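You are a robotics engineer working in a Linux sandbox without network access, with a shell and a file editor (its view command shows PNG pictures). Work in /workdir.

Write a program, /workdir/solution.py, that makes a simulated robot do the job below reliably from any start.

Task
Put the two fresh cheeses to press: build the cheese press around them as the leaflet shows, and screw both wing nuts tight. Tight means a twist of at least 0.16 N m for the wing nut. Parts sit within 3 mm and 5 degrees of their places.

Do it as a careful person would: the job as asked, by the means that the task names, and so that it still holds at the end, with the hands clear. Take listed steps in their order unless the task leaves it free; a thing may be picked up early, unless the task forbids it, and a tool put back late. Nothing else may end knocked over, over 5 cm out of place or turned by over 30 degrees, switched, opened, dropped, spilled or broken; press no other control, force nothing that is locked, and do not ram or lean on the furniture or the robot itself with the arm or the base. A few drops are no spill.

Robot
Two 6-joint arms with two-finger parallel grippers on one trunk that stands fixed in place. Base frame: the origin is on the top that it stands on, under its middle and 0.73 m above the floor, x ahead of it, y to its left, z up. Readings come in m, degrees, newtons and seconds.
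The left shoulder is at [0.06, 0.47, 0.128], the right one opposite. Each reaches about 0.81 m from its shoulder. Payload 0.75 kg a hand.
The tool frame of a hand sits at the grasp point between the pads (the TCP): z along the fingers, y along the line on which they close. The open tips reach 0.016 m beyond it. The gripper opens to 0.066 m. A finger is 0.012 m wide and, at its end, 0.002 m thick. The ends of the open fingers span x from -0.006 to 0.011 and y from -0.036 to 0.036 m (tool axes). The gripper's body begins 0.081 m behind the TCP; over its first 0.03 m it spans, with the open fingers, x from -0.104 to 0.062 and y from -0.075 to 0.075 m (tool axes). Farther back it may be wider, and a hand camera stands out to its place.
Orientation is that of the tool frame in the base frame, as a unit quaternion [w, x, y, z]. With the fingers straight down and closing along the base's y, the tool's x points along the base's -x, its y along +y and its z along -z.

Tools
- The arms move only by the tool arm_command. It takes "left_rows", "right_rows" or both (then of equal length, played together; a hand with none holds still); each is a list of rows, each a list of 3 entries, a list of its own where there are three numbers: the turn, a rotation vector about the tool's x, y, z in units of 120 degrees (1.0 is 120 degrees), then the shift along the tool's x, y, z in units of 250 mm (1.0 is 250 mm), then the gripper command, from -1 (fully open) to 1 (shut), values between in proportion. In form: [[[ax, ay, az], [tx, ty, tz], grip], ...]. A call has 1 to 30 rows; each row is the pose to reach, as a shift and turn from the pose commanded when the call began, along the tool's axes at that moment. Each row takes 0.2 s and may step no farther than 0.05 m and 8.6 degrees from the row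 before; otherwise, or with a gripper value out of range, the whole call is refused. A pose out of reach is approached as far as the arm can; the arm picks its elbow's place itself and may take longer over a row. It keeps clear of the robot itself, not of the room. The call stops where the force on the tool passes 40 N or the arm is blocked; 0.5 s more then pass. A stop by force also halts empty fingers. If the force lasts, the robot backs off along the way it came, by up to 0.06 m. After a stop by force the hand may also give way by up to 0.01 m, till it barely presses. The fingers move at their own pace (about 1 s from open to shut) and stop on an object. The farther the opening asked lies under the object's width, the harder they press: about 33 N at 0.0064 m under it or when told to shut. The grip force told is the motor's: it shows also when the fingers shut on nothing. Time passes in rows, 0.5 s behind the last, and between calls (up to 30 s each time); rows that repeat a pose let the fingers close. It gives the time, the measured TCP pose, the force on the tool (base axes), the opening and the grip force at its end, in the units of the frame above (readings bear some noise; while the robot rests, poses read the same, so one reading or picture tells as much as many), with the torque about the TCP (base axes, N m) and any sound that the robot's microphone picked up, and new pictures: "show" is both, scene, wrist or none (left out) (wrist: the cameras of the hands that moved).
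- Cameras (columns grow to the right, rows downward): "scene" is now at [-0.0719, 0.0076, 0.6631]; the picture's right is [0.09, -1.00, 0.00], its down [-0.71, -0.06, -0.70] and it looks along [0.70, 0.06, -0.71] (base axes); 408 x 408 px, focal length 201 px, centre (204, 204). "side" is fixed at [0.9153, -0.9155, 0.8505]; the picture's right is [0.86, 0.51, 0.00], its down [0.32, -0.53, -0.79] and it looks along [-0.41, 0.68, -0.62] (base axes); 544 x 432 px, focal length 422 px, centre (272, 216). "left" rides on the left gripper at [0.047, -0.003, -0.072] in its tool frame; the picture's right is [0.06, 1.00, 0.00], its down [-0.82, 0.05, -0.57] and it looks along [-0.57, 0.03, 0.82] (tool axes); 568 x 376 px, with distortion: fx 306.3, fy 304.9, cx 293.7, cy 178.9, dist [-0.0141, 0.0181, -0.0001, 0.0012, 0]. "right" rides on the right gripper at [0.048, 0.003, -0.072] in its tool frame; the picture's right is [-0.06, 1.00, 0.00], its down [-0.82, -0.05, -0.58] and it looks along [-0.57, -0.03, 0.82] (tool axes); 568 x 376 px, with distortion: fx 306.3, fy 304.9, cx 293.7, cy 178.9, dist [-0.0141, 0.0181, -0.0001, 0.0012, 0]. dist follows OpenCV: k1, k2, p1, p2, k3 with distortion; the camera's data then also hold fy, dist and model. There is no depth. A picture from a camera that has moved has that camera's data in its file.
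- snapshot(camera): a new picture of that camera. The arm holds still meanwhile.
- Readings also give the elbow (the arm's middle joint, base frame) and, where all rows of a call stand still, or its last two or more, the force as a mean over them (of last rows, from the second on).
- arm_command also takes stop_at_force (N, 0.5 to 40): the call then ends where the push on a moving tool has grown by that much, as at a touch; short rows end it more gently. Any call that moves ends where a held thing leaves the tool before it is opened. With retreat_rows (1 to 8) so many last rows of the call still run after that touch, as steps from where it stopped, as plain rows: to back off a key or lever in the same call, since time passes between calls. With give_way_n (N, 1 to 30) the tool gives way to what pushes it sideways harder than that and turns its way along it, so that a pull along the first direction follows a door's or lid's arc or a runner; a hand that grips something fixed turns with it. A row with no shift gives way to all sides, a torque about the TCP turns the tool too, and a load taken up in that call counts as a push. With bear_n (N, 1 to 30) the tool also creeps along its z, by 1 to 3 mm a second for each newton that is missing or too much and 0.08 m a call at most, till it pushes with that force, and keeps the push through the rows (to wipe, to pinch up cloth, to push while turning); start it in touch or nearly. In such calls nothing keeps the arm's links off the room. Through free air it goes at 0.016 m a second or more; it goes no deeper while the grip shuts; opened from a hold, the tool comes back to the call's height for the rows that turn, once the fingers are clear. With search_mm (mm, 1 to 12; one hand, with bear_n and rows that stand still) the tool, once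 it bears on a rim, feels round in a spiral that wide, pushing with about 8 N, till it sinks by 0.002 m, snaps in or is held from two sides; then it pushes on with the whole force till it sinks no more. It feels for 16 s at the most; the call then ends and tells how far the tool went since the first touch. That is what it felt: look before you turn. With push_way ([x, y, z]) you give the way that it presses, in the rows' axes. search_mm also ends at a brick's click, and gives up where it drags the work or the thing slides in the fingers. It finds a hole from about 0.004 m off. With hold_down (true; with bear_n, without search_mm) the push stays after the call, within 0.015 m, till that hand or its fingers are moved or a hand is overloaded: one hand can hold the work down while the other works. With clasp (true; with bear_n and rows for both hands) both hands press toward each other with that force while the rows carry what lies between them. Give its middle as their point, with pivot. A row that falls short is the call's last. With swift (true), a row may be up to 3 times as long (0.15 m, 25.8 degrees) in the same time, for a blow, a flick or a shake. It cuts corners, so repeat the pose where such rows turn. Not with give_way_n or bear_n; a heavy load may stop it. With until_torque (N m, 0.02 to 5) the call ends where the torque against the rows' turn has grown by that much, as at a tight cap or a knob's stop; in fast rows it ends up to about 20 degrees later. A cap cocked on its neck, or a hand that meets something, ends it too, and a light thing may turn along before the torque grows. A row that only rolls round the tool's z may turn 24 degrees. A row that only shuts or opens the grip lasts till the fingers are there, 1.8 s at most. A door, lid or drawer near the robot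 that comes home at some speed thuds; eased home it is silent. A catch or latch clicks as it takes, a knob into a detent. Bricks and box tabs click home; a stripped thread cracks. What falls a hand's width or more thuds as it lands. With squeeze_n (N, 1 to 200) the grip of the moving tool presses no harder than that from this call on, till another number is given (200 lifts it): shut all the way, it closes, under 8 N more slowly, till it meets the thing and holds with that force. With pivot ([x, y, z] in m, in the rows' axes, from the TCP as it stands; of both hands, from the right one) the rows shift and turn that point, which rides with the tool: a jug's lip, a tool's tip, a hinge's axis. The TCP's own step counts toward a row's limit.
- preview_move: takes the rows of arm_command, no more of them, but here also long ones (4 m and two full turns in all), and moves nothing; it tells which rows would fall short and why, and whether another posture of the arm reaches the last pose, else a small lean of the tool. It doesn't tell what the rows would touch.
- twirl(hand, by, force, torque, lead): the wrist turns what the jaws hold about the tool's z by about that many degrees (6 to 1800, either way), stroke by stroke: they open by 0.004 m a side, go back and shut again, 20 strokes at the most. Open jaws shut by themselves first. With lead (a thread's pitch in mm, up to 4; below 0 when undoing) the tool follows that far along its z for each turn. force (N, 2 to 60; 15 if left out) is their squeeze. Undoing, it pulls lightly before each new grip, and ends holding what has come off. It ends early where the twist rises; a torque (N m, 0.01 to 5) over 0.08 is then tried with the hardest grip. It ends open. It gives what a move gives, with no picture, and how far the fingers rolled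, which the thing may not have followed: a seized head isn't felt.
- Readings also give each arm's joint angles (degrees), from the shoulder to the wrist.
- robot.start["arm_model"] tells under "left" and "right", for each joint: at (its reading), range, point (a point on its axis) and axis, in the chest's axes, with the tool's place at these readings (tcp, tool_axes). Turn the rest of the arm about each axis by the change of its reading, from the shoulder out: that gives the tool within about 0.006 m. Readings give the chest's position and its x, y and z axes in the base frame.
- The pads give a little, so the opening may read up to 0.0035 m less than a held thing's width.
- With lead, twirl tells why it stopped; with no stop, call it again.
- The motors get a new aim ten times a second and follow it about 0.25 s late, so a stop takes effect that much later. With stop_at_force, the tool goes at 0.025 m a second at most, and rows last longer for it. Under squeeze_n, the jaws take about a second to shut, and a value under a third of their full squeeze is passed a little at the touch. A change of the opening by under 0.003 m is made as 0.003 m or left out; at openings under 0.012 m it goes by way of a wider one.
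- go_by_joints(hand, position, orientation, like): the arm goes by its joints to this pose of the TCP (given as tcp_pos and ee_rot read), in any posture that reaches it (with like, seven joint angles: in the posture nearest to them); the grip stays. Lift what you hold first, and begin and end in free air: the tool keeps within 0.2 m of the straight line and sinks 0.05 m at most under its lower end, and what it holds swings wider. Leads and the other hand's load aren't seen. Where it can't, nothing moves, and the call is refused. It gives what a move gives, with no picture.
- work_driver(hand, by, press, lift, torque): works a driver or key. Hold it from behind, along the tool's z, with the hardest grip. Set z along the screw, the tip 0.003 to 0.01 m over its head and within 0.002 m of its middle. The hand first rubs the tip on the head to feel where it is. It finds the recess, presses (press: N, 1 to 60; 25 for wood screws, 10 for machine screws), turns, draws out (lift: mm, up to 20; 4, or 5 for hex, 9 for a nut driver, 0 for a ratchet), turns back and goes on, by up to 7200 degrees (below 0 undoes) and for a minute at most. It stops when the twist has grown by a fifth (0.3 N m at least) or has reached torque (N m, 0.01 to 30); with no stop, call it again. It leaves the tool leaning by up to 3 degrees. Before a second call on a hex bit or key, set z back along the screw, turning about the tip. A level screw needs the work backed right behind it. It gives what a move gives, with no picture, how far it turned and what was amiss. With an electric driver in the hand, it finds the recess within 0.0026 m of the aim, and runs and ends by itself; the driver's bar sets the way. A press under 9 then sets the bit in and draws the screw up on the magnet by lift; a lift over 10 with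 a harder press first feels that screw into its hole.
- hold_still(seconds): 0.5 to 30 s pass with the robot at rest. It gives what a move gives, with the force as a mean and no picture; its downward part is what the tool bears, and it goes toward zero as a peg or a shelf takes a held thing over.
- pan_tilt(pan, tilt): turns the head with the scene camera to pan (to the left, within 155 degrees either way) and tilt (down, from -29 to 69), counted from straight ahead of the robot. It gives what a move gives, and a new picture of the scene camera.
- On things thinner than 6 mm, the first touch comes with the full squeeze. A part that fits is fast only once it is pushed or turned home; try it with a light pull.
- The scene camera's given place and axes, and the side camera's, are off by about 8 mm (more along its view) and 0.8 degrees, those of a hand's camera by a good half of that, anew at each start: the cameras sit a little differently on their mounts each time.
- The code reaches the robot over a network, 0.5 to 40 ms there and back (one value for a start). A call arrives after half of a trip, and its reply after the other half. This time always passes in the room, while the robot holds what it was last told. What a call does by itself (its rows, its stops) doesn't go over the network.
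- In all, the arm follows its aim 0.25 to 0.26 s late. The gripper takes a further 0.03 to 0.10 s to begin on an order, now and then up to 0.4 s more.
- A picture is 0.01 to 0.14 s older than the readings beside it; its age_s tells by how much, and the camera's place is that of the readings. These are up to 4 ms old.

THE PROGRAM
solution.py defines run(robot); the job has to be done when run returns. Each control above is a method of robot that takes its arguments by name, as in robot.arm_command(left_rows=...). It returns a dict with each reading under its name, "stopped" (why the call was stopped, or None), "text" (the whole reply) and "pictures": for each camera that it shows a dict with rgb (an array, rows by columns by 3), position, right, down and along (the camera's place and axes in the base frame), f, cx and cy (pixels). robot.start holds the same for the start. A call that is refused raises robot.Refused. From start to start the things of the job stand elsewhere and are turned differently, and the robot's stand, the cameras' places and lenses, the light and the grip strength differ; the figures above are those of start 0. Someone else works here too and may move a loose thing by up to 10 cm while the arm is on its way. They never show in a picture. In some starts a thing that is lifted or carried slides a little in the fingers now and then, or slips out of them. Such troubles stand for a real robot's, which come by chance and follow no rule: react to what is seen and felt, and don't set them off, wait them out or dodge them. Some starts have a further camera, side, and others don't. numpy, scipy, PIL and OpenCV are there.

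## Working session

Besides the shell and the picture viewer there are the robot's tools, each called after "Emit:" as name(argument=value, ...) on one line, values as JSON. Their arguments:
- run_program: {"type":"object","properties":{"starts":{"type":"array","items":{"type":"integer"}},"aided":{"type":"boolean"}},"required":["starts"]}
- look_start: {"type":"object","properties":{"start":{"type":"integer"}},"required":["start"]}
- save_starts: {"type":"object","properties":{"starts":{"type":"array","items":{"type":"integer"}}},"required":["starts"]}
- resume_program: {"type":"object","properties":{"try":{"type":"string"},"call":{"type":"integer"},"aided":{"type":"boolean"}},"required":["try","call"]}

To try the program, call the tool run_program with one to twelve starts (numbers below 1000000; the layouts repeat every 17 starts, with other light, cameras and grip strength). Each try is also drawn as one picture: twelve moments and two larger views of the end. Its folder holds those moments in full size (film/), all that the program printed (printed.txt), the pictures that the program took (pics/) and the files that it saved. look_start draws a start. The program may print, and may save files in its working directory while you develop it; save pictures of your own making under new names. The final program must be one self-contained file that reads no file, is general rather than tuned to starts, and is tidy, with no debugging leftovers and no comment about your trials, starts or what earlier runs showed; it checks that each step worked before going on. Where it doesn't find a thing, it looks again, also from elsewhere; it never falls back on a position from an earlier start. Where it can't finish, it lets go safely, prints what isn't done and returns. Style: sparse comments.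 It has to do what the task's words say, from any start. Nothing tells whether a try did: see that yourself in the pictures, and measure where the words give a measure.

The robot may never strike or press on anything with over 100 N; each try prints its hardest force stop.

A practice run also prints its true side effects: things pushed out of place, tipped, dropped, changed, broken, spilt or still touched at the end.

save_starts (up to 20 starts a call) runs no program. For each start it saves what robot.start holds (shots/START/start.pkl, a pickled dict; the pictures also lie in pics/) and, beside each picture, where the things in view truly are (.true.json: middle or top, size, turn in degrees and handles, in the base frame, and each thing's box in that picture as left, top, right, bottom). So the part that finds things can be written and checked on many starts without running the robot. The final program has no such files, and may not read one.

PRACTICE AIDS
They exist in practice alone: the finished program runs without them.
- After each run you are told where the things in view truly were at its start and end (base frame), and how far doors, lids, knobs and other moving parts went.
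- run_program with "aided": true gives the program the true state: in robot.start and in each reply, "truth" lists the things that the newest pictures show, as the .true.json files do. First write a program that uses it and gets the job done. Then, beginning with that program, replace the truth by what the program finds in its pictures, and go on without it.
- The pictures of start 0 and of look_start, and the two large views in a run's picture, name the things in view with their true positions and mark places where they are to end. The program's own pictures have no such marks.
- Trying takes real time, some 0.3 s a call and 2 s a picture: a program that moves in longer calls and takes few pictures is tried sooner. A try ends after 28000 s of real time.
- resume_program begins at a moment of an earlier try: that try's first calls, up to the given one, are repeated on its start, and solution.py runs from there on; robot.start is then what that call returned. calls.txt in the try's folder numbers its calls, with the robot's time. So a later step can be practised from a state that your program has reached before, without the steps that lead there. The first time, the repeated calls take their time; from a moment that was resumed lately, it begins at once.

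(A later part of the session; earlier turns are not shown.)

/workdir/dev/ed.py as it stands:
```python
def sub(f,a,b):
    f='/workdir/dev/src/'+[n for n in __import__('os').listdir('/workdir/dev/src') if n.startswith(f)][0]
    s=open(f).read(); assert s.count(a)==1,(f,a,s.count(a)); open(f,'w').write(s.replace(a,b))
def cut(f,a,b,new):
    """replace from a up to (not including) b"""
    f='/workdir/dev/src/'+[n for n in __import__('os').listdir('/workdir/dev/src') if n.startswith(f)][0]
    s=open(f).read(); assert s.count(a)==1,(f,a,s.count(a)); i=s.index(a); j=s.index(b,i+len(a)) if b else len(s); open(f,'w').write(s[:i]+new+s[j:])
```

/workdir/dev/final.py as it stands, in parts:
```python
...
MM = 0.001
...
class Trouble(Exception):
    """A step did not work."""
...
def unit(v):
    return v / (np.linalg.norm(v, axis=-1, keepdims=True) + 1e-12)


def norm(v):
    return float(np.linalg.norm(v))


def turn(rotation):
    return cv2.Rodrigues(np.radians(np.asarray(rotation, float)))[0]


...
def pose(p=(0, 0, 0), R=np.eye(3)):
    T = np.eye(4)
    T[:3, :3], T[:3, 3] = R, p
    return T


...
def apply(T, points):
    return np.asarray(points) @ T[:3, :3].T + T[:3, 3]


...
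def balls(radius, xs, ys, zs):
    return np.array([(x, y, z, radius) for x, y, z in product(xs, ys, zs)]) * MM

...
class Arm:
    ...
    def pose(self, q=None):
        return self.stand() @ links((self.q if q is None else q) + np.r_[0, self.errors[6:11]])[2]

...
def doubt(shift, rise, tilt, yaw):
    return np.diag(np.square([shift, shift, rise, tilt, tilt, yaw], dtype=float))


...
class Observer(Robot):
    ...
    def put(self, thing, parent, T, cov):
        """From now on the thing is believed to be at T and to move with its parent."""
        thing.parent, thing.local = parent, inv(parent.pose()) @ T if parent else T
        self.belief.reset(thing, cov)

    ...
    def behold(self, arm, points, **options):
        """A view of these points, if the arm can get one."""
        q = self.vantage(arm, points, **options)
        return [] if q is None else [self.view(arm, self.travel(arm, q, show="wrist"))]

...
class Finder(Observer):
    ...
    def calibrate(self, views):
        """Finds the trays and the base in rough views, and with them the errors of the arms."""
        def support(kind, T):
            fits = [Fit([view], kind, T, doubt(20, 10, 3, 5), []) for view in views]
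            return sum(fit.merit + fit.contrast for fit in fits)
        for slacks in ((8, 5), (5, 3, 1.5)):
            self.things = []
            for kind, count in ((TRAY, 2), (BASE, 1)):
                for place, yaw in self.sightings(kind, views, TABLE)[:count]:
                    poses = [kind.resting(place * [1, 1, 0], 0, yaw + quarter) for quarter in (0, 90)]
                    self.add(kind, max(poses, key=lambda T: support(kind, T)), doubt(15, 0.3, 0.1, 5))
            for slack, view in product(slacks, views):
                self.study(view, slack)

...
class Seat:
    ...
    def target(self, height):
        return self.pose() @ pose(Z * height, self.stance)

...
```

```bash
cd /workdir/dev; cat src/i_handle.py
```

```text
# ---------------------------------------------------------------- handling

BUMPED = doubt(0.7, 0.05, 0.05, 0.4)
BUILDING_SITE = 0.28  # how far to either side the press may come to stand


def sliding(thing, twist=0):
    """How a held part may shift between the pads."""
    tool = thing.parent.pose()
    J = block_diag(tool[:3, :3], tool[:3, :3])
    lever = thing.pose()[:3, 3] - apply(tool, thing.parent.grip.contact)
    J[:3, 3:] = np.radians(np.cross(tool[:3, :3].T, lever)).T / MM
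    return J @ np.diag(np.square([3, 0.4, 4, 1.5 + twist, 8 + twist / 2, 2 + twist / 2])) @ J.T


class Handler(Finder):
    """Picks parts up and puts them down."""

    whim = np.zeros((3, 3))  # a random bias against some directions of the tool, so that new tries differ

    @property
    def base(self):
        return self.all_of(BASE)[0]

    def choices(self, thing, places, *options):
        """The choices for taking hold of a part anew."""
        return Choices(self, thing, self.arms, holds_on(thing.kind), places, *options)

    def as_held(self, thing, places, *options):
        """The choices for a part that stays in the hand as it is."""
        arm = thing.parent
        return Choices(self, thing, [arm], [(arm.grip, inv(thing.local), 0)], places, *options, leeway=2 * MM)

    def onward(self, thing, seat):
        """The choices for putting a part into a seat; none if it only has to make way for the base."""
        return [] if seat.kind is BASE else [self.choices(thing, [seat.goals()], seat.rise, True)]

    def rests(self, thing, seat):
        """The places where a part could lie in the open, on the table or on a tray."""
        kind, found = thing.kind, []
        spots = np.array(list(product(np.arange(0.24, 0.63, 0.048), np.arange(-0.48, 0.49, 0.048), [0])))
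        spots = self.ground(spots[np.abs(spots[:, 1]) >= BUILDING_SITE * (seat.kind is BASE)], thing)
        stances = [np.eye(4), pose(R=turn(turn_onto(thing.lay[2, :3], Z)))]
        for stance in stances[:1 + (10 < angle(thing.lay[:3, 2], Z) < 180 - 10 * kind.flips)]:
            corners = apply(stance, kind.corners)
            half = np.abs(corners).max(0)[:2] + 0.012
            patch = np.array(list(product(*[np.linspace(-h, h, int(h / 0.005) + 2) for h in half], [0.006])))
            for yaw in range(0, kind.spin or 1, 30) if stance is stances[0] else range(0, 360, 45):
                points = spots[:, None] + patch @ turn(Z * yaw).T
                level = np.abs(self.gaps(np.pad(points, ((0, 0), (0, 0), (0, 1))), [thing]) - 0.006) < 1.5 * MM
                free = (level & (np.abs(points) < [0.66, 0.53, 0.02]).all(2)).all(1)
                found += [likenesses(kind, flat(*spot - Z * corners[:, 2].min(), yaw) @ stance) for spot in spots[free]]
        found = found[::len(found) // 700 + 1]
        for bar in self.all_of(BAR):
            if bar.parent and kind.radius < 0.025:
                T = flat(*bar.pose()[:2, 3], bar.pose()[2, 3] + BAR.half[2] + kind.half[2], heading(bar.pose()[:3, 0]))
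                found += [likenesses(kind, T @ flat(x, 0, 0, yaw))
                          for x in (-0.04, 0, 0.04) for yaw in range(0, kind.spin or 1, 30)]
        if not found:
            raise Trouble(f"there is no room to put the {kind.name} down")
        return found

    def inspect(self, thing):
        """Takes a close look at a part before a grip is chosen."""
        views = self.close_look(thing)
        merit = self.track(views, thing, doubt(5, 1, 12 if thing.kind is NUT else 2, 8))
        note("   inspect %.2f" % merit, len(views))
        for view in views:
            for missed in [thing] * int(merit < LEAST) + view.missing:
                if not missed.faint and not missed.parent:
                    raise Lost(missed)

    def plan(self, thing, seat):
        """The arm, grip and tool pose to pick a part up with, and whether it can go straight to its seat."""
        thing.lay = thing.pose()
        here = self.choices(thing, [likenesses(thing.kind, thing.lay)])
        there = self.onward(thing, seat)
        cost, _, key = cheapest([here, *there]) if there else (np.inf, None, None)
        straight = True
        note("   direct", cost, key is not None and here.keys[key][0].side)
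        if cost > 7:
            rests = self.choices(thing, self.rests(thing, seat))
            for legs in ([(here, rests), (rests, *there)], [(here, rests)])[:1 + (key is None)]:
                staged = cheapest(*legs, limit=cost - 2)
                if staged[2] is not None:
                    key, straight = staged[2], False
                    note("   staged", staged[0], here.keys[key][0].side, len(legs), rests.pose(*staged[1:])[:3, 3] / MM)
                    break
        if key is None:
            raise Lost(thing, "lies where no hand can get at it")
        thing.local = here.pose(0, key)
        return *here.keys[key], straight

    def approach(self, arm, thing, grip, G):
        """Brings the open jaws around a part; G is the tool's pose in the part's frame."""
        arm.grip, planned = grip, thing.pose()
        self.set_jaws([arm], grip.opening)
        reply = self.travel(arm, arm.reach(backed(planned @ G, 0.07)), show="wrist")
        for back in (0.03, 0):
            merit = self.track([self.view(arm, reply)], thing, doubt(5, 1, 2, 6))
            note("   approach %.2f" % merit, step_to(planned, thing.pose()))
            if merit < LEAST and not thing.faint:
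                raise Lost(thing)
            if norm((thing.pose() - planned)[:3, 3]) > 6 * MM:
                raise Trouble(f"the {thing.kind.name} has moved")
            reply = self.slide(arm, backed(thing.pose() @ G, back), show="wrist" if back else "none")
        if (inv(arm.pose()) @ thing.pose() @ G)[2, 3] > 8 * MM:
            raise Lost(thing)
        self.settle(arm, thing.pose() @ G, 1.2, 1)

    def pick(self, arm, thing, grip, G):
        self.approach(arm, thing, grip, G)
        thing.faint = False
        self.set_jaws([arm], 0, grip.squeeze)
        note("   width %.1f" % (arm.width / MM))
        if not grip.fits(arm.width):
            raise Lost(thing)
        local = inv(arm.pose()) @ thing.pose()
        contact, squared = apply(local, grip.point), turn_onto(local[:3, :3] @ grip.axes[:, 1], Y)
        local = shifted(turned(local, squared * (1 if norm(squared) < 6 else 0.6), contact), -Y * contact[1])
        self.put(thing, arm, arm.pose() @ local, np.diag(np.square([1.5, 0.5, 1.5, 3, 3, 3])))
        self.slide(arm, shifted(arm.pose(), Z * 0.015), CREEP, free=False)
        view = self.view(arm, self.slide(arm, shifted(arm.pose(), Z * 0.03), show="wrist"))
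        self.check_hold(thing, [view], norm(squared) / 2)
        note("   picked", step_to(local, thing.local))

    def check_hold(self, thing, views, twist=0):
        """Makes sure that a part is still in the hand, and sees how it lies there."""
        if not thing.parent.grip.fits(thing.parent.width):
            raise Lost(thing)
        self.belief.loosen(thing, doubt(0.5, 0.5, 1, 1))
        merit = self.track(views, thing, sliding(thing, twist))
        if merit < 0.25:
            merit = self.track(views, thing, 5 * sliding(thing, twist))
        note("   hold %.2f" % merit, len(views))

    def bring(self, thing, tool):
        """Takes a held part through free air; gives the view from there."""
        arm = thing.parent
        views = [self.view(arm, self.travel(arm, arm.reach(tool), show="wrist"))]
        self.check_hold(thing, views)
        return views

    def check_base(self, views):
        """Makes sure that the base still stands where it is believed to."""
        fits = [self.belief.observe(view, self.base, self.scenery(self.base), LEAST) for view in views]
        merits = [fit.merit * fit.taken for fit in fits if fit.share > 0.15]
        note("      base", np.array([[fit.merit, fit.share] for fit in fits]).ravel() * 100)
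        if max(merits, default=1) < 0.55 and self.track(views, self.base, doubt(6, 0.2, 0.1, 3)) < LEAST:
            raise Lost(self.base)

    def release(self, arm, thing):
        """Lets go and backs off; gives the views on the way."""
        self.set_jaws([arm], arm.grip.opening)
        self.put(thing, None, thing.pose(), doubt(2, 2, 2, 2))
        return [self.view(arm, self.slide(arm, backed(arm.pose(), back), show="wrist")) for back in (0.03, 0.04)]

    def watch(self, thing, seat, earlier):
        """Has the other arm look at a held part and its seat from a new side."""
        arm, home = thing.parent, seat.tool(thing, seat.drop)
        points = np.vstack([thing.points(), apply(home @ thing.local, thing.kind.balls[:, :3])])
        coming = [arm.reach(home), arm.reach(backed(home, 0.07))]
        return self.behold(self.other(arm), points, unlike=earlier, coming=coming)

    def check_fit(self, thing, seat, views):
        """How far a held part is seen to be beside and above its seat."""
        self.check_base(views)
        self.check_hold(thing, views)
        note("      look", step_to(seat.target(0), thing.pose()))
        return seat.misfit(thing.pose())

    def enter(self, thing, seat, ledge, sides):
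        """Gets a held part past a ledge, hopping on it until it sinks in."""
        arm, inside = thing.parent, max(ledge - seat.sure, min(ledge / 2, 1.6 * MM))
        for attempt in range(12):
            self.slide(arm, seat.tool(thing, ledge + 6.5 * MM), free=ledge == seat.entry)
            if attempt % 3 == 0 and (attempt or ledge == seat.entry):
                sides += self.watch(thing, seat, sides)
            self.check_fit(thing, seat, self.views())
            if attempt > 3:
                seat.offset = turn(Z * 137.5 * attempt) @ X * 1.2 * MM
            self.settle(arm, seat.tool(thing, ledge + 3.5 * MM), seat.play / 2, 2)
            note("   hover", step_to(seat.target(ledge), thing.pose()), arm.q.round())
            for push in (2 * MM, 4 * MM):
                self.slide(arm, seat.tool(thing, inside - push), 2, free=False)
                if seat.misfit(thing.pose())[1] < inside - 0.5 * MM:
                    break
            else:
                self.belief.loosen(arm, np.diag(9 * ARM_DRIFT ** 2))
            note("   probe", push, step_to(seat.target(ledge), thing.pose()))
            self.belief.loosen(thing, doubt(1, 1, 2, 1))
            self.belief.loosen(self.base, BUMPED)
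            aside, height = self.check_fit(thing, seat, self.views())
            note("   aside %.1f above %.1f" % (aside / MM, (height - inside) / MM))
            if height < inside and aside < (seat.play + 1.2) * MM + norm(seat.offset):
                seat.offset = (thing.pose() - seat.pose())[:3, 3] * [0.5, 0.5, 0]
                return inside
        raise Trouble(f"the {thing.kind.name} does not go in")

    def insert(self, thing, seat):
        """Lowers a held part into its seat while the other arm watches."""
        arm, goals = thing.parent, self.as_held(thing, [seat.goals()], seat.rise, True)
        if cheapest([goals])[2] is None:
            raise Trouble(f"the {thing.kind.name} cannot be put in as it is held")
        seat.stance, seat.offset = (inv(seat.pose()) @ goals.pose(0, 0))[:3, :3], np.zeros(3)
        sides = self.bring(thing, seat.tool(thing, seat.entry + 0.02))
        self.check_base(sides)
        for ledge in seat.ledges:
            height = self.enter(thing, seat, ledge, sides)
        if height - seat.drop > 3 * MM:
            self.slide(arm, seat.tool(thing, seat.drop), CREEP, free=False)
            note("   down ", step_to(seat.target(0), thing.pose()))
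        self.confirm(thing, seat, self.release(arm, thing) + [self.view(self.other(arm))])

    def confirm(self, thing, seat, views):
        """Takes a part as seated unless the views show it better somewhere else."""
        self.put(thing, None, seat.target(0), doubt(2, 2, 2, 2))
        self.belief.loosen(self.base, BUMPED)
        self.check_base(views)
        for view in views:
            self.study(view, skip=thing)
        T, scenery = seat.target(0), self.scenery(thing)
        snug = doubt(seat.play * 0.7, 0.15, 0.15, 5 if thing.kind is NUT else 0.4)
        home = Fit(views, thing.kind, T, snug, scenery)
        astray = Fit(views, thing.kind, shifted(T, Z * seat.entry / 2), doubt(2, seat.entry / MM / 2 + 1, 4, 2), scenery)
        best = astray if astray.merit > home.merit + 0.05 else home
        aside, height = seat.misfit(best.pose)
        note("   confirm %.2f %.2f aside %.1f height %.1f" % (home.merit, astray.merit, aside / MM, height / MM), step_to(T, home.pose), step_to(T, astray.pose))
        if best.merit < LEAST * 0.8:
            raise Lost(thing)
        shade = 7 * (thing.kind is CHEESE)  # its rim is hard to see in the hoop
        if aside > (seat.play + 1.2 + shade) * MM or height > (1.8 + shade) * MM:
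            self.put(thing, None, best.pose, doubt(1, 1, 1, 1))
            raise Trouble(f"the {thing.kind.name} is not in its seat")
        self.put(thing, seat.parent.thing, T, snug)
        for view in views:
            self.belief.observe(view, thing, scenery, LEAST)
        seat.thing = thing

    def staging(self, thing, seat):
        """Where to put a held part down so that it can best be taken on to its seat; failing that, anyhow."""
        places = self.rests(thing, seat)
        now, later = self.as_held(thing, places), self.choices(thing, places)
        now.surcharge([angle(poses[0][:3, 2], Z) % 180 / 90 for poses in places])
        lowest = max(apply(thing.local, thing.kind.corners)[:, 2].max(), PAD[2]) + 3 * MM
        grounds = [poses[0][:3, 3] * [1, 1, 0] + Z * apply(poses[0], thing.kind.corners)[:, 2].min() for poses in places]
        anyhow = self.as_held(thing, [[pointing(ground + Z * lowest, azimuth, 0) @ thing.local
                                       for azimuth in range(0, 360, 30)] for ground in grounds])
        onward = later, *self.onward(thing, seat)
        for choices, legs in ((now, [onward]), (now, []), (anyhow, [])):
            place = cheapest([choices], *legs)[1]
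            if place is not None:
                return choices.pose(place, 0)
        raise Trouble(f"the {thing.kind.name} cannot be put down as it is held")

    def set_down(self, arm, thing, seat):
        T = self.staging(thing, seat)
        self.bring(thing, shifted(T, Z * 0.03) @ inv(thing.local))
        self.slide(arm, shifted(T, Z * 4 * MM) @ inv(thing.local))
        self.slide(arm, T @ inv(thing.local), 2, free=False)
        views = self.release(arm, thing)
        self.lay(thing, pose(thing.pose()[:3, 3] * [1, 1, 0] + T[:3, 3] * Z, T[:3, :3]))
        merit = self.track(views, thing, doubt(4, 1, 5, 8))
        note("   set down %.2f" % merit, T[:3, 3] / MM, step_to(T, thing.pose()))
        if merit < LEAST:
            raise Lost(thing)

    def install(self, thing, seat):
        """Takes a part to its seat or, if one grip cannot do that, a stage nearer to it."""
        self.inspect(thing)
        arm, grip, G, straight = self.plan(thing, seat)
        self.park(self.other(arm))
        self.pick(arm, thing, grip, G)
        if straight:
            self.insert(thing, seat)
        else:
            self.set_down(arm, thing, seat)

    def engaged(self, arm):
        return bool(self.held(arm) or arm.pose()[2, 3] < self.floor() or self.room(arm, [arm.q], arm.width)[0] < 0.012)

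    def withdraw(self, arm):
        """Takes a hand up from among the things."""
        if not self.held(arm):
            self.set_jaws([arm], max(arm.width, arm.grip.opening if arm.grip else 0))
            self.slide(arm, backed(arm.pose(), 0.03), free=False)
        rise = np.clip(0.22 - arm.pose()[2, 3], 0.01, 0.1)
        self.slide(arm, shifted(arm.pose(), Z * rise), free=False)
```

```bash
cd /workdir/dev; cat src/j_press.py src/k_screw.py src/l_job.py; cat aid.py make.sh build.sh ed.py
```

```text
# ---------------------------------------------------------------- the press

class Seat:
    """Where a part belongs in the part of its parent seat (x to the left, z up), the heights above that
    of the ledges on which it may catch, how high above it is let go, and its play (all mm)."""

    def __init__(self, kind, parent=None, x=0, z=0, ledges=(0,), drop=0, play=0):
        self.kind, self.parent, self.local = kind, parent, flat(x * MM, 0, z * MM)
        self.thing, self.loose = None, kind is NUT
        self.ledges, self.drop, self.play = np.array(ledges) * MM, drop * MM, play
        self.entry, self.rise = self.ledges[0], self.ledges[0] - self.drop + 5 * MM
        self.sure = (5.5 if kind is SPRING else 3) * MM  # how far past a ledge it has to be seen
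        self.stance, self.offset = np.eye(3), np.zeros(3)

    def frame(self):
        T = self.thing.pose()
        return flat(*T[:3, 3], 90 + wrap(heading(T[:3, 0]) - 90, 180) * bool(self.kind.spin))

    def pose(self):
        return self.parent.frame() @ self.local

    def target(self, height):
        return self.pose() @ pose(Z * height, self.stance)

    def tool(self, thing, height):
        """The tool pose that holds a part at a height above this seat."""
        return shifted(self.target(height), self.offset) @ inv(thing.local)

    def misfit(self, T):
        """How far a part at T is beside this seat, and how far the highest bit of its foot is above it."""
        goal = self.pose()
        aside = norm((T - goal)[:2, 3])
        if self.kind.radius > 0.05:
            aside += abs(np.radians(wrap(heading(T[:3, 0]) - heading(goal[:3, 0]), 180))) * self.kind.half[0] / 2
        foot = self.kind.half[:2] if self.kind is not NUT else np.full(2, 4 * MM)
        return aside, (T - goal)[2, 3] + norm(T[2, :2] * foot)

    def goals(self):
        T = shifted(self.pose(), Z * self.drop)
        return spun(T, 15) if self.kind is NUT else likenesses(self.kind, T)


def leaflet():
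    """The seats in the order in which they are to be filled."""
    base = Seat(BASE)
    pan = Seat(PAN, base, 0, 27, [4], 0, 1)
    hoops = [Seat(HOOP, pan, x, 19, [4], 0, 1.6) for x in (-DISC_X, DISC_X)]
    return [base, pan, *hoops,
            *[Seat(CHEESE, hoop, 0, -5, [44], 31, 1.4) for hoop in hoops],
            *[Seat(FOLLOWER, hoop, 0, 28, [14], 0, 1.2) for hoop in hoops],
            Seat(BAR, base, 0, 101, [68.5, 33.5], 0, 0.7),
            *[Seat(kind, base, x, z, [entry], 0, play) for kind, z, entry, play in (
                (SPRING, 125, 50.5, 1.6), (COLLAR, 145, 20.5, 0.8), (NUT, 169, 2.5, 0.8)) for x in (ROD_X, -ROD_X)]]


ROD_GRIPS = [Grip((x, 0, 132), 7.8, 14, 32, 25) for x in (-ROD_X, ROD_X)]


def stretch(T):
    """How far the arms must reach for the rods of a base at T."""
    rods = apply(T, np.outer([-ROD_X, ROD_X], X) * MM)
    return max(min(norm((rod - shoulder)[:2]) for rod in rods) for shoulder in SHOULDERS.values())


class Builder(Handler):
    def __init__(self, controls):
        super().__init__(controls)
        self.seats = leaflet()

    def base_places(self, base):
        """Places for the base from which each arm can work on one rod from above, the best first."""
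        around = np.vstack([t.points() for t in self.placed() if base not in t.chain()])
        around, options = around[around[:, 2] < 0.04], []
        for x, y, yaw in product(np.arange(0.33, 0.48, 0.01), np.arange(-0.1, 0.11, 0.01), range(60, 121, 5)):
            T = flat(x, y, 0, yaw)
            far = stretch(T)
            gap = (np.abs(apply(inv(T), around)[:, :2]) - BASE.half[:2]).max(1).min()
            if far < 0.546 and gap > 0.008:
                cost = (0.02 / gap) ** 2 + (y / 0.06) ** 2 + ((yaw - 90) / 25) ** 2 + 0.02 / (0.555 - far)
                options.append((cost, min(likenesses(BASE, T), key=lambda S: angle(S[:3, 0], base.pose()[:3, 0]))))
        options = [(cost + self.hindrance(base, T) / 4, T) for cost, T in sorted(options, key=first)[:16]]
        return [T for _, T in sorted(options, key=first)]

    def hindrance(self, base, T):
        """What it would cost to get at the rods, and to put the pan and the bar in, with the base at T."""
        lies, base.local, cost = base.local, T, 0
        for top in apply(T, MM * np.array([(x, 0, ROD_TOP) for x in (-ROD_X, ROD_X)])):
            arm = self.nearest_arm(top)
            q = arm.reach(pointing(top, heading(top - arm.shoulder), 0))
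            cost += max(0.015 - self.gaps(arm.limb(q)).min(), 0) / MM
        for seat, thing in product(self.seats, self.all_of(PAN) + self.all_of(BAR)):
            if seat.kind is thing.kind:
                there = Choices(self, thing, [self.nearest_arm(thing.pose()[:3, 3])], holds_on(thing.kind),
                                [likenesses(thing.kind, T @ seat.local)], seat.rise, True)
                cost += min(cheapest([there], limit=10)[0], 10)
        base.local = lies
        return cost

    def carriage(self, base, goal):
        """Poses that take the base up and over to a place, clear of all else."""
        T, load = base.pose(), [t for t in self.things if base in t.chain()]
        for lift, aside in product((0.035, 0.05, 0.075), (None, 0, 0.03)):
            stops = [T] + ([] if aside is None else [pose(T[:3, 3] + X * aside, goal[:3, :3])]) + [goal]
            stops = [shifted(S, Z * lift) for S in stops]
            way = [S for A, B in zip(stops, stops[1:]) for S in between(A, B)]
            if self.gaps(np.array([moved_balls(S, BASE.balls) for S in way]), load).min() > 0.008:
                return between(T, stops[0]) + way
        raise Trouble("the base cannot be carried to its place")

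    def rod_hold(self, arm, base, way, coming=()):
        """The cost, grip and tool pose for the rod that ends nearer to this arm. It turns between the pads."""
        grip = min(ROD_GRIPS, key=lambda g: norm(apply(way[-1], g.point) - arm.shoulder))
        tools = np.array([[pointing(apply(T, grip.point), azimuth, lean) @ pose(-grip.contact)
                           for azimuth, lean in product(range(0, 360, 15), range(0, 80, 10))] for T in way])
        costs = awkwardness(arm, tools, 0, False).max(0)
        for i in np.flatnonzero(np.isfinite(costs)):
            room = self.elbow_room(arm, [arm.reach(backed(tools[0, i], back)) for back in (0, 0.07)], coming).min()
            costs[i] += (max(0.02 - room, 0) / 0.01) ** 2 if room > -0.01 else np.inf
        ends = [Choices(self, base, [arm], [(grip, inv(way[i]) @ tool, cost) for tool, cost in zip(tools[i], costs)],
                        [[way[i]]], 0, leeway=5 * MM) for i in (0, -1)]
        cost, _, key = cheapest(ends)
        if key is None:
            raise Trouble("a rod of the base is out of reach")
        note("   rod", arm.side, cost)
        return cost, *ends[0].keys[key][1:]

    def rod_holds(self, base, way):
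        """The best pair of holds; either arm may have the first choice."""
        pairs = []
        for arm in self.arms:
            with suppress(Trouble):
                cost, grip, G = self.rod_hold(arm, base, way)
                coming = [arm.reach(backed(base.pose() @ G, back)) for back in (0, 0.07)]
                second = self.rod_hold(self.other(arm), base, way, coming)
                pairs.append((cost + second[0], {arm: (grip, G), self.other(arm): second[1:]}))
        return [holds for _, holds in sorted(pairs, key=first)]

    def plan_carry(self, base):
        for goal in self.base_places(base):
            with suppress(Trouble):
                way = [base.pose()] + self.carriage(base, goal) + [goal]
                for holds in self.rod_holds(base, way):
                    return goal, way, holds
        raise Trouble("there is no place for the base within reach")

    def carry(self, base, goal, way, holds):
        """Lifts the base by its rods, with both hands, and puts it down at its goal."""
        def move(poses, pace):
            self.follow({arm: [arm.reach(pose(apply(T, grip.point), turns[arm]) @ pose(-grip.contact)) for T in poses]
                         for arm, (grip, _) in holds.items()}, pace, free=False)

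        for arm, (grip, G) in holds.items():
            self.approach(arm, base, grip, G)
        turns = {arm: (base.pose() @ G)[:3, :3] for arm, (_, G) in holds.items()}
        self.set_jaws(self.arms, 0, ROD_GRIPS[0].squeeze)
        note("   widths", [arm.width for arm in self.arms])
        if not all(arm.grip.fits(arm.width) for arm in self.arms):
            raise Lost(base)
        try:
            move(way[1:-1], SLOW)
            aim, slipped = self.lead(base, goal), False
            move([shifted(aim, Z * 0.025)], CREEP)
        except Trouble:
            aim, slipped = self.hanging() @ pose(-Z * self.hanging()[2, 3]), True
        move([shifted(aim, Z * 0.01), shifted(aim, -Z * 0.002)], CREEP)
        self.put(base, None, aim if slipped else goal, doubt(4, 0.2, 0.1, 2))
        self.set_jaws(self.arms, ROD_GRIPS[0].opening)
        if slipped:
            raise Lost(base)
        self.check_base([self.view(arm, self.slide(arm, backed(arm.pose(), 0.07), show="wrist")) for arm in self.arms])
        note("   base", step_to(goal, base.pose()))

    def hanging(self):
        """The pose of the base as told by the hands that hold its rods."""
        a, b = [apply(arm.pose(), arm.grip.contact) for arm in sorted(self.arms, key=lambda a: a.grip.point[0])]
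        return flat(*(a + b) / 2 - Z * ROD_GRIPS[0].point[2], heading(b - a))

    def lead(self, base, goal):
        """Where to aim the hanging base so that it comes down at its goal."""
        self.put(base, None, self.hanging(), doubt(4, 4, 3, 3))
        merit = self.track(self.views(), base, doubt(4, 4, 3, 3))
        note("   hanging", merit, step_to(goal, self.hanging()), step_to(goal, base.pose()))
        if merit < LEAST:
            return goal
        return nudged(goal, (step_to(base.pose(), goal) * [1, 1, 0, 0, 0, 1]).clip(-8, 8) * 0.8)

    def place_base(self, base, seat):
        """Brings the base to where both hands can work on it, after the small parts that lie too near there."""
        self.inspect(base)
        for arm in self.arms:
            self.park(arm)
        goal, way, holds = self.plan_carry(base)
        note("   goal", goal[:3, 3] / MM, heading(goal[:3, 0]))
        for thing in self.placed():
            if thing.kind in (SPRING, COLLAR, NUT) and BASE.distance(apply(inv(goal), thing.points())).min() < 0.03:
                return self.install(thing, seat)
        self.carry(base, goal, way, holds)
        if stretch(base.pose()) > 0.551 or norm((base.pose() - goal)[:3, 3]) > 0.012:
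            raise Trouble("the base has not reached its place")
        seat.thing = base
# ---------------------------------------------------------------- the wing nuts

PITCH = 1.25 * MM
NEAR_COLLAR = 0.1633  # the height of a nut that may seat within the next half turn
TWIST, FIRM, RISE = 0.25, 0.18, 0.0105  # N m: aimed at, surely tight, and gained per degree once seated
STROKE_END = 90
WRENCH = Grip((0, 0, 4), 40, 8, 14, 200, Z * 90)
# The wrist rolls about the tool's z, so that is set near the nut's axis instead of the pads' middle.
WRENCH_TOOL = WRENCH.tool(0, 0) @ pose(X * 2 * MM)


class Screwer(Builder):
    """Turns the nuts by their wing tips, half a turn at a time."""

    def roll(self, arm, by, show="none"):
        count = int(abs(by) / 23) + 1
        shares = np.minimum(np.arange(1, count + 3) / count, 1)
        return self.send({arm: [arm.aim + np.eye(6)[5] * by * share for share in shares]}, show)

    def twist(self, arm, by):
        """Rolls the wrist on; gives the torque that it then bears."""
        return self.roll(arm, by)[arm.side + "_moment"][2]

    def square_up(self, arm, nut):
        """Takes the nut's half turn that leaves the wrist room for a stroke; gives the posture for it."""
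        ways = []
        for T in spun(flat(*nut.pose()[:3, 3], heading(nut.pose()[:3, 0])), 180):
            with suppress(Trouble):
                q = arm.reach(T @ WRENCH_TOOL)
                if angle(arm.pose(q)[:3, 2], -Z) < 7:
                    ways.append((abs(q[5] + 60), T, q))
        if not ways:
            raise Trouble("a wing nut is out of reach")
        _, T, q = min(ways, key=first)
        nut.local = inv(nut.parent.pose()) @ T
        return q

    def stroke(self, arm, seat, friction):
        """Turns a nut on, fast while it runs free and else in measured steps; gives its twist."""
        nut = seat.thing
        self.set_jaws([arm], 0)
        if abs(arm.width - WRENCH.width) > 2.5 * MM:
            raise Lost(nut)
        start, twists, step = arm.q[5], [0], 180 if nut.pose()[2, 3] > NEAR_COLLAR else 3
        while twists[-1] < TWIST and sum(t > FIRM for t in twists) < 4:
            left = STROKE_END + 30 * (twists[-1] > 0.08) - arm.aim[5]
            if left < 1:
                break
            twist = self.twist(arm, min(step, left)) - friction
            if twist > 0.13:
                twist = np.mean([twist] + [self.twist(arm, 0.2) - friction for _ in range(3)])
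            twists.append(twist)
            step = np.clip(0.6 * (TWIST - twist) / RISE, 3, 13)
        by = arm.q[5] - start
        note("   stroke %.0f" % by, (np.array(twists[1:]) * 100).round()[-7:])
        nut.local = shifted(nut.local @ flat(0, 0, yaw=-by), -Z * PITCH * by / 360)
        seat.local[2, 3] = nut.local[2, 3]
        self.belief.loosen(nut, doubt(0.3, 0.4, 0.3, 3))
        self.belief.loosen(self.base, BUMPED)
        self.set_jaws([arm], WRENCH.opening)
        return twists[-1]

    def tighten(self, seat):
        nut = seat.thing
        arm = self.nearest_arm(nut.pose()[:3, 3])
        self.park(self.other(arm))
        tool = arm.pose(self.square_up(arm, nut))
        self.approach(arm, nut, WRENCH, inv(nut.pose()) @ tool)
        self.roll(arm, -9)
        friction = np.mean([self.twist(arm, 1.5) for _ in range(6)])
        for _ in range(18):
            twist = self.stroke(arm, seat, friction)
            back = 0 if twist > FIRM else self.square_up(arm, nut)[5] - arm.aim[5]
            view = self.view(arm, self.roll(arm, back, "wrist"))
            merit = self.track([view], nut, doubt(0.5, 1, 0.5, 8))
            note("   z %.1f merit %.2f" % (nut.pose()[2, 3] / MM, merit), friction, step_to(arm.pose(), nut.pose() @ WRENCH_TOOL))
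            if merit < LEAST:
                raise Lost(nut)
            if twist > FIRM:
                break
            self.settle(arm, arm.pose(self.square_up(arm, nut)), 1.4, 2)
        self.slide(arm, backed(arm.pose(), 0.07))
        if twist <= FIRM or nut.pose()[2, 3] > NEAR_COLLAR:
            raise Trouble("a wing nut does not run down its rod")
        seat.loose = False


# ---------------------------------------------------------------- the job

class Job(Screwer):
    """Works through the leaflet, and clears up after each step that fails."""

    def pending(self):
        return [seat for seat in self.seats if seat.thing is None or seat.loose]

    def advance(self, seat):
        if not self.all_of(PEGS):
            return self.explore()
        if seat.thing:
            return self.tighten(seat)
        thing = min([t for t in self.all_of(seat.kind) if t.parent is None],
                    key=lambda t: (t.lost, seat.parent and norm((t.pose() - seat.pose())[:3, 3])))
        if thing.lost:
            self.search(thing)
        if thing.lost:
            raise Stuck(f"a {thing.kind.name} is nowhere to be seen")
        if thing is self.base:
            self.place_base(thing, seat)
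        else:
            self.install(thing, seat)

    def free_hands(self):
        for arm in self.arms:
            for thing in self.held(arm):
                self.set_jaws([arm], 0, arm.grip.squeeze)
                thing.lost = not arm.grip.fits(arm.width)
                if thing.lost:
                    self.put(thing, None, thing.pose(), doubt(9, 9, 9, 9))
        for arm in sorted(self.arms, key=self.engaged):
            with suppress(Trouble):
                if self.engaged(arm):
                    self.withdraw(arm)
            self.jump(arm, np.maximum(arm.q - [0, 2, 0, 0, 0, 0], JOINT_LOW))
            with suppress(NoWay):
                if not self.held(arm):
                    self.travel(arm, PARKED)
        for arm in self.arms:
            for thing in self.held(arm):
                self.park(self.other(arm))
                self.set_down(arm, thing, self.pending()[0])

    def in_seat(self, thing, seat):
        """Looks whether a part that was lost sight of sits in its seat after all."""
        if thing.kind is not seat.kind or thing is self.base or norm((thing.pose() - seat.pose())[:2, 3]) > 0.03:
            return False
        points, views = apply(seat.pose(), thing.kind.balls[:, :3]), []
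        for arm in self.arms:
            views += self.behold(arm, points, but=thing, unlike=views)
        self.check_base(views)
        fit = max([Fit(views, thing.kind, T, doubt(1.5, 1.5, 1, 8 if seat.loose else 1), self.scenery(thing))
                   for T in spun(seat.pose(), 15)[:12 if seat.loose else 1]], key=lambda fit: fit.merit)
        note("   in seat?", fit.merit, fit.contrast)
        seat.thing = None
        if fit.merit < 0.5 or fit.contrast < 0.2:
            return False
        thing.lost = False
        seat.stance = turn(Z * heading((inv(seat.pose()) @ fit.pose)[:3, 0]) * seat.loose)
        self.confirm(thing, seat, views)
        return True

    def recover(self, trouble):
        """Frees both hands, and finds again what was lost."""
        note("   RECOVER", trouble)
        if isinstance(trouble, Lost):
            trouble.thing.lost = True
        self.free_hands()
        for thing in self.things:
            if thing.lost and not self.in_seat(thing, self.pending()[0]):
                self.search(thing)
                if thing is self.base and not any(seat.thing for seat in self.seats if seat.kind is BAR):
                    self.seats[0].thing = None

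    def build(self):
        trouble, tries, draws = None, dict.fromkeys(self.seats, 0), np.random.default_rng(0)
        while self.pending():
            seat = self.pending()[0]
            tries[seat] += 2 if trouble else 1
            if tries[seat] > 24:
                raise Stuck(trouble or f"a {seat.kind.name} cannot be brought to its seat")
            self.whim = draws.normal(size=(3, 3)) * 0.3 * np.clip(tries[seat] - 3, 0, 5)
            try:
                if trouble:
                    self.recover(trouble)
                self.advance(self.pending()[0])
                trouble = None
            except Trouble as mishap:
                trouble = mishap

    def clear_away(self):
        with suppress(Trouble, Stuck):
            self.free_hands()
        for arm in self.arms:
            with suppress(Trouble):
                self.park(arm)

    def work(self):
        for arm in self.arms:
            self.jump(arm, arm.q - [0, 8, 0, 0, 0, 0])
        try:
            self.build()
        except Stuck as reason:
            print(f"Stopped: {reason}. Not done:", ", ".join(
                f"{'tighten' if seat.thing else 'place'} a {seat.kind.name}" for seat in self.pending()))
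        self.clear_away()
        if not self.pending():
            print("The press is built and both wing nuts are tight.")


def run(robot):
    Job(robot).work()
from dv import *
from rec import Rec
import os,lib,io,traceback
KK={k.name:k for k in KN.values()}
SHARED={'K'+k.name:k for k in vars(lib).values() if isinstance(k,Kind)}
LIMIT=[3]
class Pk(pickle.Pickler):
    def persistent_id(s,x):
        if isinstance(x,Kind): return 'K'+x.name
        if isinstance(x,Rec): return 'rec'
def dump(o,name):
    with open(name,'wb') as f: Pk(f).dump(o)
def undump(name,R=None):
    class U(pickle.Unpickler):
        def find_class(s,m,n): return Trouble if n=='Lost' else super().find_class(m,n)
        def persistent_load(s,k): return R if k=='rec' else SHARED[k]
    return U(open(name,'rb')).load()
class Dev(Job):
    troubles=0
    def recover(s,t):
        s.troubles+=1
        if s.troubles>LIMIT[0]: raise Stuck(f'dev limit: {t}')
        print(traceback.format_exception(t)[-2].strip().split('\n')[0][-30:],'call',s.controls.count())
        dump((s,t),f'trouble_{s.controls.count()}.pkl')
        super().recover(t)
    def advance(s,seat):
        n=s.controls.count(); i=s.seats.index(seat); dump(s,f'state_{i}_{n}.pkl'); t=time.time(); c=time.process_time()
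        print(f'== {i} {seat.kind.name} call {n}',flush=True)
        if i>=UNTIL[0]: raise Stuck('dev stop')
        super().advance(seat)
        print(f'   took {time.time()-t:.0f}s cpu {time.process_time()-c:.0f}s')
UNTIL=[99]
def quiet():
    import sys
    sys.stdout=open('notes.txt','w',buffering=1)
def full(robot):
    quiet()
    R=Rec(robot); o=Dev(R); guarded(R,o,o.work)
def begin(robot,cls=Dev):
    """start from the cached calibration of this start (102..118)"""
    n=int(os.getcwd().split('start')[-1]); R=Rec(robot); o=cls(R)
    D=pickle.load(open(f'/workdir/dev/cal/{n}.pkl','rb'))
    for a,e in zip(o.arms,D['errors']): a.errors=e; o.belief.reset(a,np.diag((ARM_DOUBT/8)**2))
    for k,T in D['things']:
        t=o.add(KK[k],T,doubt(.7,.3,.1,.3))
        if KK[k] not in (TRAY,BASE): o.lay(t,T)
    tr=min(of(o,TRAY),key=lambda t:t.pose()[1,3]); o.add(PEGS,tr.pose(),doubt(1,.1,.1,.5))
    o.add(LEAFLET,pose(*D['leaflet']),doubt(2,.1,.1,1))
    for a in o.arms: o.jump(a,a.q-[0,8,0,0,0,0])
    for a in o.arms: o.park(a)
    return R,o
def resume(robot,pattern):
    quiet()
    f=sorted(glob.glob('/workdir/runs/'+pattern))[0]; R=Rec(robot,int(f[:-4].split('_')[-1])); o=undump(f,R)
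    for a,b in zip(o.seats,leaflet()): a.__dict__.update({k:v for k,v in b.__dict__.items() if k not in('parent','thing') and not (k in('loose','local') and hasattr(a,'loose'))})
    return R,o
def of(o,k): return [t for t in o.things if t.kind is k]
def guarded(R,o,job):
    try: job()
    except Exception as t: print('TROUBLE',t); print(traceback.format_exc()[-700:])
    finally: dump(o,f'state_end_{R.count()}.pkl'); R.save()
cd /workdir/dev; cat src/*.py | grep -v '^ *note(' | cat -s > /tmp/sol.py
python - <<'F'
import re,ast
s=open('/tmp/sol.py').read()
s=re.sub(r'\n+(?=(class |def |# -----))',r'\n\n\n',s)
s=re.sub(r'(# -{20,}[^\n]*)\n+(?=\S)',lambda m:m.group(1)+'\n\n',s)
ast.parse(s); open('/workdir/dev/final.py','w').write(s.rstrip()+'\n')
F
wc final.py
cd /workdir/dev; cat src/*.py > lib.py; cat >> lib.py <<'F'


def note(*a):
    print(*[round(float(x), 2) if isinstance(x, float) else x.round(1) if isinstance(x, np.ndarray) else x for x in a], flush=True)
F
def sub(f,a,b):
    f='/workdir/dev/src/'+[n for n in __import__('os').listdir('/workdir/dev/src') if n.startswith(f)][0]
    s=open(f).read(); assert s.count(a)==1,(f,a,s.count(a)); open(f,'w').write(s.replace(a,b))
def cut(f,a,b,new):
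    """replace from a up to (not including) b"""
    f='/workdir/dev/src/'+[n for n in __import__('os').listdir('/workdir/dev/src') if n.startswith(f)][0]
    s=open(f).read(); assert s.count(a)==1,(f,a,s.count(a)); i=s.index(a); j=s.index(b,i+len(a)) if b else len(s); open(f,'w').write(s[:i]+new+s[j:])
```

```bash
cd /workdir/runs; for d in 048_start*; do echo "#### $d"; awk '/^== 8 bar/{f=1} /^== 9 /{f=0} f' $d/notes.txt | grep -E "hover|probe|aside|down|RECOVER" | cut -c1-110; done 2>/dev/null | head -220
```

```text
#### 048_start136
   set down 0.99 [ 336. -480.    9.] [-0.6 -0.6  0.  -0.  -0.1  0.2]
   hover [ 0.6 -0.1  7.1  0.1 -0.3  0. ] [ 55.  40.  41.  13.  71. 157.]
   probe 0.0 [ 1.   1.7 -0.9  1.  -0.3 -0.1]
   aside 1.7 above 2.6
   hover [-0.3  0.2  2.  -0.2  0.1  0. ] [ 55.  39.  44.  15.  69. 156.]
   probe 0.0 [-0.5  0.9 -1.2  0.7 -0.2 -0. ]
   aside 6.5 above 2.7
   hover [ 0.1  0.3  4.5  0.1 -0.1 -0. ] [ 55.  39.  46.  15.  67. 155.]
   probe 0.0 [-0.3  0.  -2.1  0.4 -0.3  0.1]
   aside 4.7 above 2.4
   hover [-0.2 -0.2  4.   0.1 -0.   0. ] [ 55.  38.  48.  16.  66. 154.]
   probe 0.0 [-0.   0.6 -5.1  0.1 -0.2  0.2]
   aside 2.1 above 3.3
   hover [-1.4  0.4  4.5  0.2  0.1 -0. ] [ 54.  35.  53.  19.  61. 153.]
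   probe 0.0 [-0.7  0.2 -5.3  0.2 -0.  -0.2]
   aside 1.2 above -1.7
   hover [-0.6 -0.6  3.8 -0.   0.  -0. ] [ 54.  36.  59.  20.  56. 150.]
   probe 0.0 [ 0.2  0.3 -0.6  0.5 -0.2 -0.1]
   aside 0.6 above 2.4
   hover [-0.7 -0.4  4.5 -0.  -0.1  0.1] [ 54.  35.  60.  20.  55. 150.]
   probe 0.0 [-0.5  0.4 -2.1  0.5 -0.2  0.1]
   aside 1.0 above 2.7
   hover [-1.3 -0.5  4.6 -0.   0.2  0.1] [ 54.  36.  59.  20.  55. 150.]
   probe 0.0 [ 0.1  0.6 -0.8  0.7 -0.2  0.1]
   aside 0.8 above 2.6
   hover [-0.5  0.2  4.2  0.2 -0.1 -0.1] [ 54.  35.  61.  21.  53. 149.]
   probe 0.0 [ 0.3  0.8 -0.5  0.8 -0.3 -0.1]
   aside 0.7 above 2.7
   hover [-0.8  0.   3.5  0.2 -0.  -0. ] [ 54.  34.  62.  22.  52. 148.]
   probe 0.0 [-1.6 -0.5 -5.3  0.2  0.1 -0.1]
   aside 1.8 above -0.6
   down  [-1.4  0.1  0.9  0.3  0.2  0.1]
   confirm 0.85 0.85 aside 1.2 height -0.3 [-0.7  0.7 -0.3 -0.  -0.1  0.2] [-0.7  0.7 -0.3 -0.  -0.4  0.2]
#### 048_start137
   set down 0.99 [ 240. -288.    9.] [ 0.1  0.   0.3 -0.  -0.   0.1]
   hover [-0.1  0.1  2.  -0.1  0.1  0.1] [ 54.  33.  56.  17.  67. 135.]
   probe 0.0 [ 0.5  0.1 -4.8 -0.1  0.1 -0.3]
   aside 1.7 above -1.7
   hover [-0.1 -0.8  1.7 -0.1  0.2  0.1] [ 54.  33.  62.  18.  60. 132.]
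   probe 0.0 [ 0.2 -0.9 -5.1  0.1  0.1  0.1]
   aside 0.7 above -1.7
   down  [-0.   0.1  2.8  0.3  0.1 -0.1]
   confirm 0.85 0.85 aside 0.9 height -0.6 [-0.2  0.7 -0.7 -0.  -0.   0.1] [-0.2  0.7 -0.8 -0.  -0.1  0.1]
#### 048_start138
   hover [-0.2 -0.4  1.3 -0.2  0.1 -0.1] [ 52.  26.  64.  11.  76. 142.]
   probe 0.0 [ 0.4 -1.  -4.8 -0.1  0.1 -0. ]
   aside 0.3 above -1.2
   hover [ 0.6  0.1  4.8  0.1 -0.1  0. ] [ 52.  26.  70.  11.  70. 140.]
   probe 0.0 [ 1.1  0.3 -0.5  0.4 -0.3 -0.1]
   aside 1.0 above 2.7
   hover [ 0.1 -0.4  3.9 -0.1  0.  -0.1] [ 52.  26.  70.  12.  69. 140.]
   probe 0.0 [ 0.5  0.4 -0.3  0.5  0.1  0. ]
   aside 0.6 above 2.8
   hover [ 0.7 -0.1  4.  -0.  -0.1 -0.1] [ 52.  25.  71.  12.  68. 140.]
   probe 0.0 [ 0.8  0.3 -0.2  0.5  0.1 -0. ]
   aside 0.9 above 3.0
   hover [ 0.2  0.1  3.9 -0.  -0.  -0.1] [ 52.  25.  72.  12.  67. 140.]
   probe 0.0 [ 0.5  0.7 -0.   0.5 -0.3 -0. ]
   aside 1.1 above 3.1
   hover [-0.1  0.2  3.9  0.2 -0.2 -0.1] [ 52.  24.  74.  12.  65. 139.]
   probe 0.0 [-0.3  0.  -7.   0.  -0.2  0.1]
   aside 0.4 above -3.2
   down  [-0.3  0.9  0.8  0.3  0.   0.2]
   confirm 0.84 0.85 aside 1.3 height -0.1 [ 0.1  1.2 -0.1 -0.   0.   0.1] [ 0.1  1.2 -0.2 -0.   0.1  0.1]
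#### 048_start139
   hover [-0.1 -0.2  1.5 -0.2 -0.   0.2] [ 48.  30.  61.  23.  67. 133.]
   probe 0.0 [-1.  -0.3 -5.5 -0.2  0.1  0.2]
   aside 1.6 above -2.1
   hover [-0.3  0.1  3.9  0.1 -0.2 -0. ] [ 48.  30.  67.  24.  61. 131.]
   probe 0.0 [-1.4 -0.2 -4.5 -0.1  0.1  0.1]
   aside 1.4 above -1.5
   down  [-1.  -0.3  3.   0.2  0.1  0.2]
   confirm 0.82 0.82 aside 0.9 height 0.1 [-0.5  0.5 -0.1  0.1  0.1  0.2] [-0.5  0.5 -0.2  0.1  0.7  0.2]
#### 048_start140
   hover [ 0.4  0.   3.4 -0.2 -0.  -0. ] [ 49.  30.  57.  13.  78. 140.]
   probe 0.0 [ 1.4  1.7 -0.8  0.9 -0.5 -0.3]
   aside 6.1 above 2.9
   hover [ 0.3  0.1  2.5 -0.  -0.1 -0. ] [ 48.  28.  60.  14.  76. 139.]
   probe 0.0 [-0.   0.1 -4.2 -0.   0.1 -0.2]
   aside 0.5 above -1.1
   hover [-0.2 -0.4  2.9 -0.1  0.1  0. ] [ 48.  28.  66.  14.  69. 137.]
   probe 0.0 [-0.1  0.3 -4.2  0.2 -0.1 -0. ]
   aside 0.5 above -1.3
   down  [-0.1  0.4  0.7  0.   0.1 -0.2]
   confirm 0.87 0.87 aside 1.5 height -0.2 [-0.5  1.  -0.3 -0.1 -0.1  0.3] [-0.5  1.  -0.3 -0.1 -0.3  0.3]
#### 048_start142
   hover [ 0.8  0.2  5.3  0.1 -0.2  0.1] [ 48.  31.  59.  24.  68. 134.]
   probe 0.0 [ 0.5 -0.6 -5.3 -0.1 -0.1  0. ]
   aside 0.9 above -1.9
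   hover [ 0.1  0.   4.1  0.1 -0.1 -0. ] [ 48.  31.  65.  25.  61. 131.]
   probe 0.0 [-0.  -0.6 -7.   0.1 -0.1 -0. ]
   aside 0.9 above -0.2
   down  [-0.4 -1.  -0.9  0.  -0.2 -0.1]
   confirm 0.84 0.84 aside 0.8 height -0.4 [-0.5 -0.5 -0.5 -0.  -0.   0. ] [-0.5 -0.6 -0.6 -0.  -0.1 -0. ]
#### 048_start144
   hover [ 0.1  0.1  2.1 -0.1 -0.1 -0.1] [ 49.  42.  36.  16.  87. 142.]
   probe 0.0 [ 0.3  0.2 -6.2 -0.2  0.1  0. ]
   aside 0.4 above -2.5
   hover [ 0.6  0.3  6.   0.1 -0.1 -0. ] [ 49.  40.  45.  16.  79. 141.]
   probe 0.0 [ 0.6  0.2 -0.7  0.5 -0.4 -0.1]
   aside 0.7 above 2.7
   hover [-0.2 -0.2  1.9 -0.   0.1  0.1] [ 49.  40.  47.  17.  78. 140.]
   probe 0.0 [ 0.3  0.2 -5.6  0.3 -0.1 -0.2]
   aside 0.8 above 3.1
   hover [ 0.   0.2  3.7 -0.1  0.1 -0.1] [ 49.  43.  41.  15.  83. 142.]
   probe 0.0 [ 0.4  0.3 -0.6  0.5 -0.4 -0.2]
   aside 0.8 above 2.9
   hover [ 0.3  0.5  5.4  0.1 -0.2  0.2] [ 49.  41.  43.  15.  80. 141.]
   probe 0.0 [ 0.4  0.6 -0.4  0.6 -0.3  0.2]
   aside 1.1 above 3.2
   hover [-1.4 -0.4  1.7 -0.3  0.3  0.1] [ 49.  40.  46.  15.  79. 141.]
   probe 0.0 [-0.2  0.1 -4.7 -0.1  0.1 -0.1]
   aside 0.4 above -1.5
   down  [-0.   0.7  3.5  0.1  0.1  0.1]
   confirm 0.86 0.86 aside 0.9 height -0.1 [ 0.6  0.5 -0.1 -0.  -0.  -0.1] [ 0.6  0.5 -0.2 -0.  -0.  -0.1]
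#### 048_start145
   hover [-0.2  0.6  0.   0.1 -0.   0.1] [ 43.  37.  49.  26.  77. 132.]
   probe 0.0 [ 0.5 -0.3 -6.2 -0.2 -0.  -0. ]
   aside 0.7 above -2.8
   hover [ 0.3 -0.1  3.2 -0.   0.   0.1] [ 43.  37.  55.  26.  71. 130.]
   probe 0.0 [-0.8 -0.8 -6.5 -0.1  0.2  0. ]
   aside 1.2 above -3.4
   down  [-0.5 -0.2 -0.3  0.2  0.2 -0.3]
   confirm 0.73 0.73 aside 1.2 height -0.5 [-1.   0.2 -0.9  0.2  0.   0.1] [-0.9  0.1 -1.1  0.2 -0.2  0.1]
```

```bash
cd /workdir/dev; rm -rf src_old6; cp -r src src_old6; cat > e48.py <<'F'
from ed import *
sub('i_handle','''            if attempt > 3:
                seat.offset = turn(Z * 137.5 * attempt) @ X * 1.2 * MM
''','')
sub('i_handle','''            if height < inside and aside < (seat.play + 1.2) * MM + norm(seat.offset):
                seat.offset = (thing.pose() - seat.pose())[:3, 3] * [0.5, 0.5, 0]
                return inside
''','''            drift = (thing.pose() - seat.pose())[:3, 3] * [0.5, 0.5, 0]
            if height < inside and aside < (seat.play + 1.2) * MM + norm(seat.offset):
                seat.offset = drift
                return inside
            # The next hops aim against the drift, and then all round the seat.
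            seat.offset = (-unit(drift) * min(norm(drift), 0.6 * MM) if attempt < 3
                           else turn(Z * 137.5 * (attempt + 1)) @ X * 1.2 * MM)
''')
cut('i_handle','    def confirm(self, thing, seat, views):','        self.put(thing, None, seat.target(0), doubt(2, 2, 2, 2))','''    def look_into(self, thing, seat):
        """Close views of a seat from both arms."""
        points, views = apply(seat.pose(), thing.kind.balls[:, :3]), []
        for arm in self.arms:
            views += self.behold(arm, points, but=thing, unlike=views)
        return views

    def confirm(self, thing, seat, views, close=False):
        """Takes a part as seated unless close views, too, show it better somewhere else."""
''')
sub('i_handle','''            raise Trouble(f"the {thing.kind.name} is not in its seat")
''','''            if close:
                raise Trouble(f"the {thing.kind.name} is not in its seat")
            return self.confirm(thing, seat, self.look_into(thing, seat) or views, True)
''')
sub('l_','''        points, views = apply(seat.pose(), thing.kind.balls[:, :3]), []
        for arm in self.arms:
            views += self.behold(arm, points, but=thing, unlike=views)
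''','''        views = self.look_into(thing, seat)
''')
sub('l_','self.confirm(thing, seat, views)','self.confirm(thing, seat, views, True)')
sub('l_','''        except Stuck as reason:
''','''        except Exception as reason:
''')
sub('l_','''            except Trouble as mishap:
''','''            except (Trouble, np.linalg.LinAlgError) as mishap:
''')
sub('h_seek','''            for slack, view in product(slacks, views):
''','''            if len(self.things) < 3:
                raise Trouble("the trays and the base are not all in sight")
            for slack, view in product(slacks, views):
''')
F
python e48.py; bash make.sh; awk 'length>120{print FILENAME": "FNR": "$0}' final.py
```

```text
  2194  13386 107112 final.py
final.py: 1469:             above = (tools[..., 2, :3] @ hands).min(-1) + tools[..., 2, 3] - apply(poses[0], thing.kind.corners)[:, 2].min()
final.py: 1739:         astray = Fit(views, thing.kind, shifted(T, Z * seat.entry / 2), doubt(2, seat.entry / MM / 2 + 1, 4, 2), scenery)
final.py: 1761:         grounds = [poses[0][:3, 3] * [1, 1, 0] + Z * apply(poses[0], thing.kind.corners)[:, 2].min() for poses in places]
```

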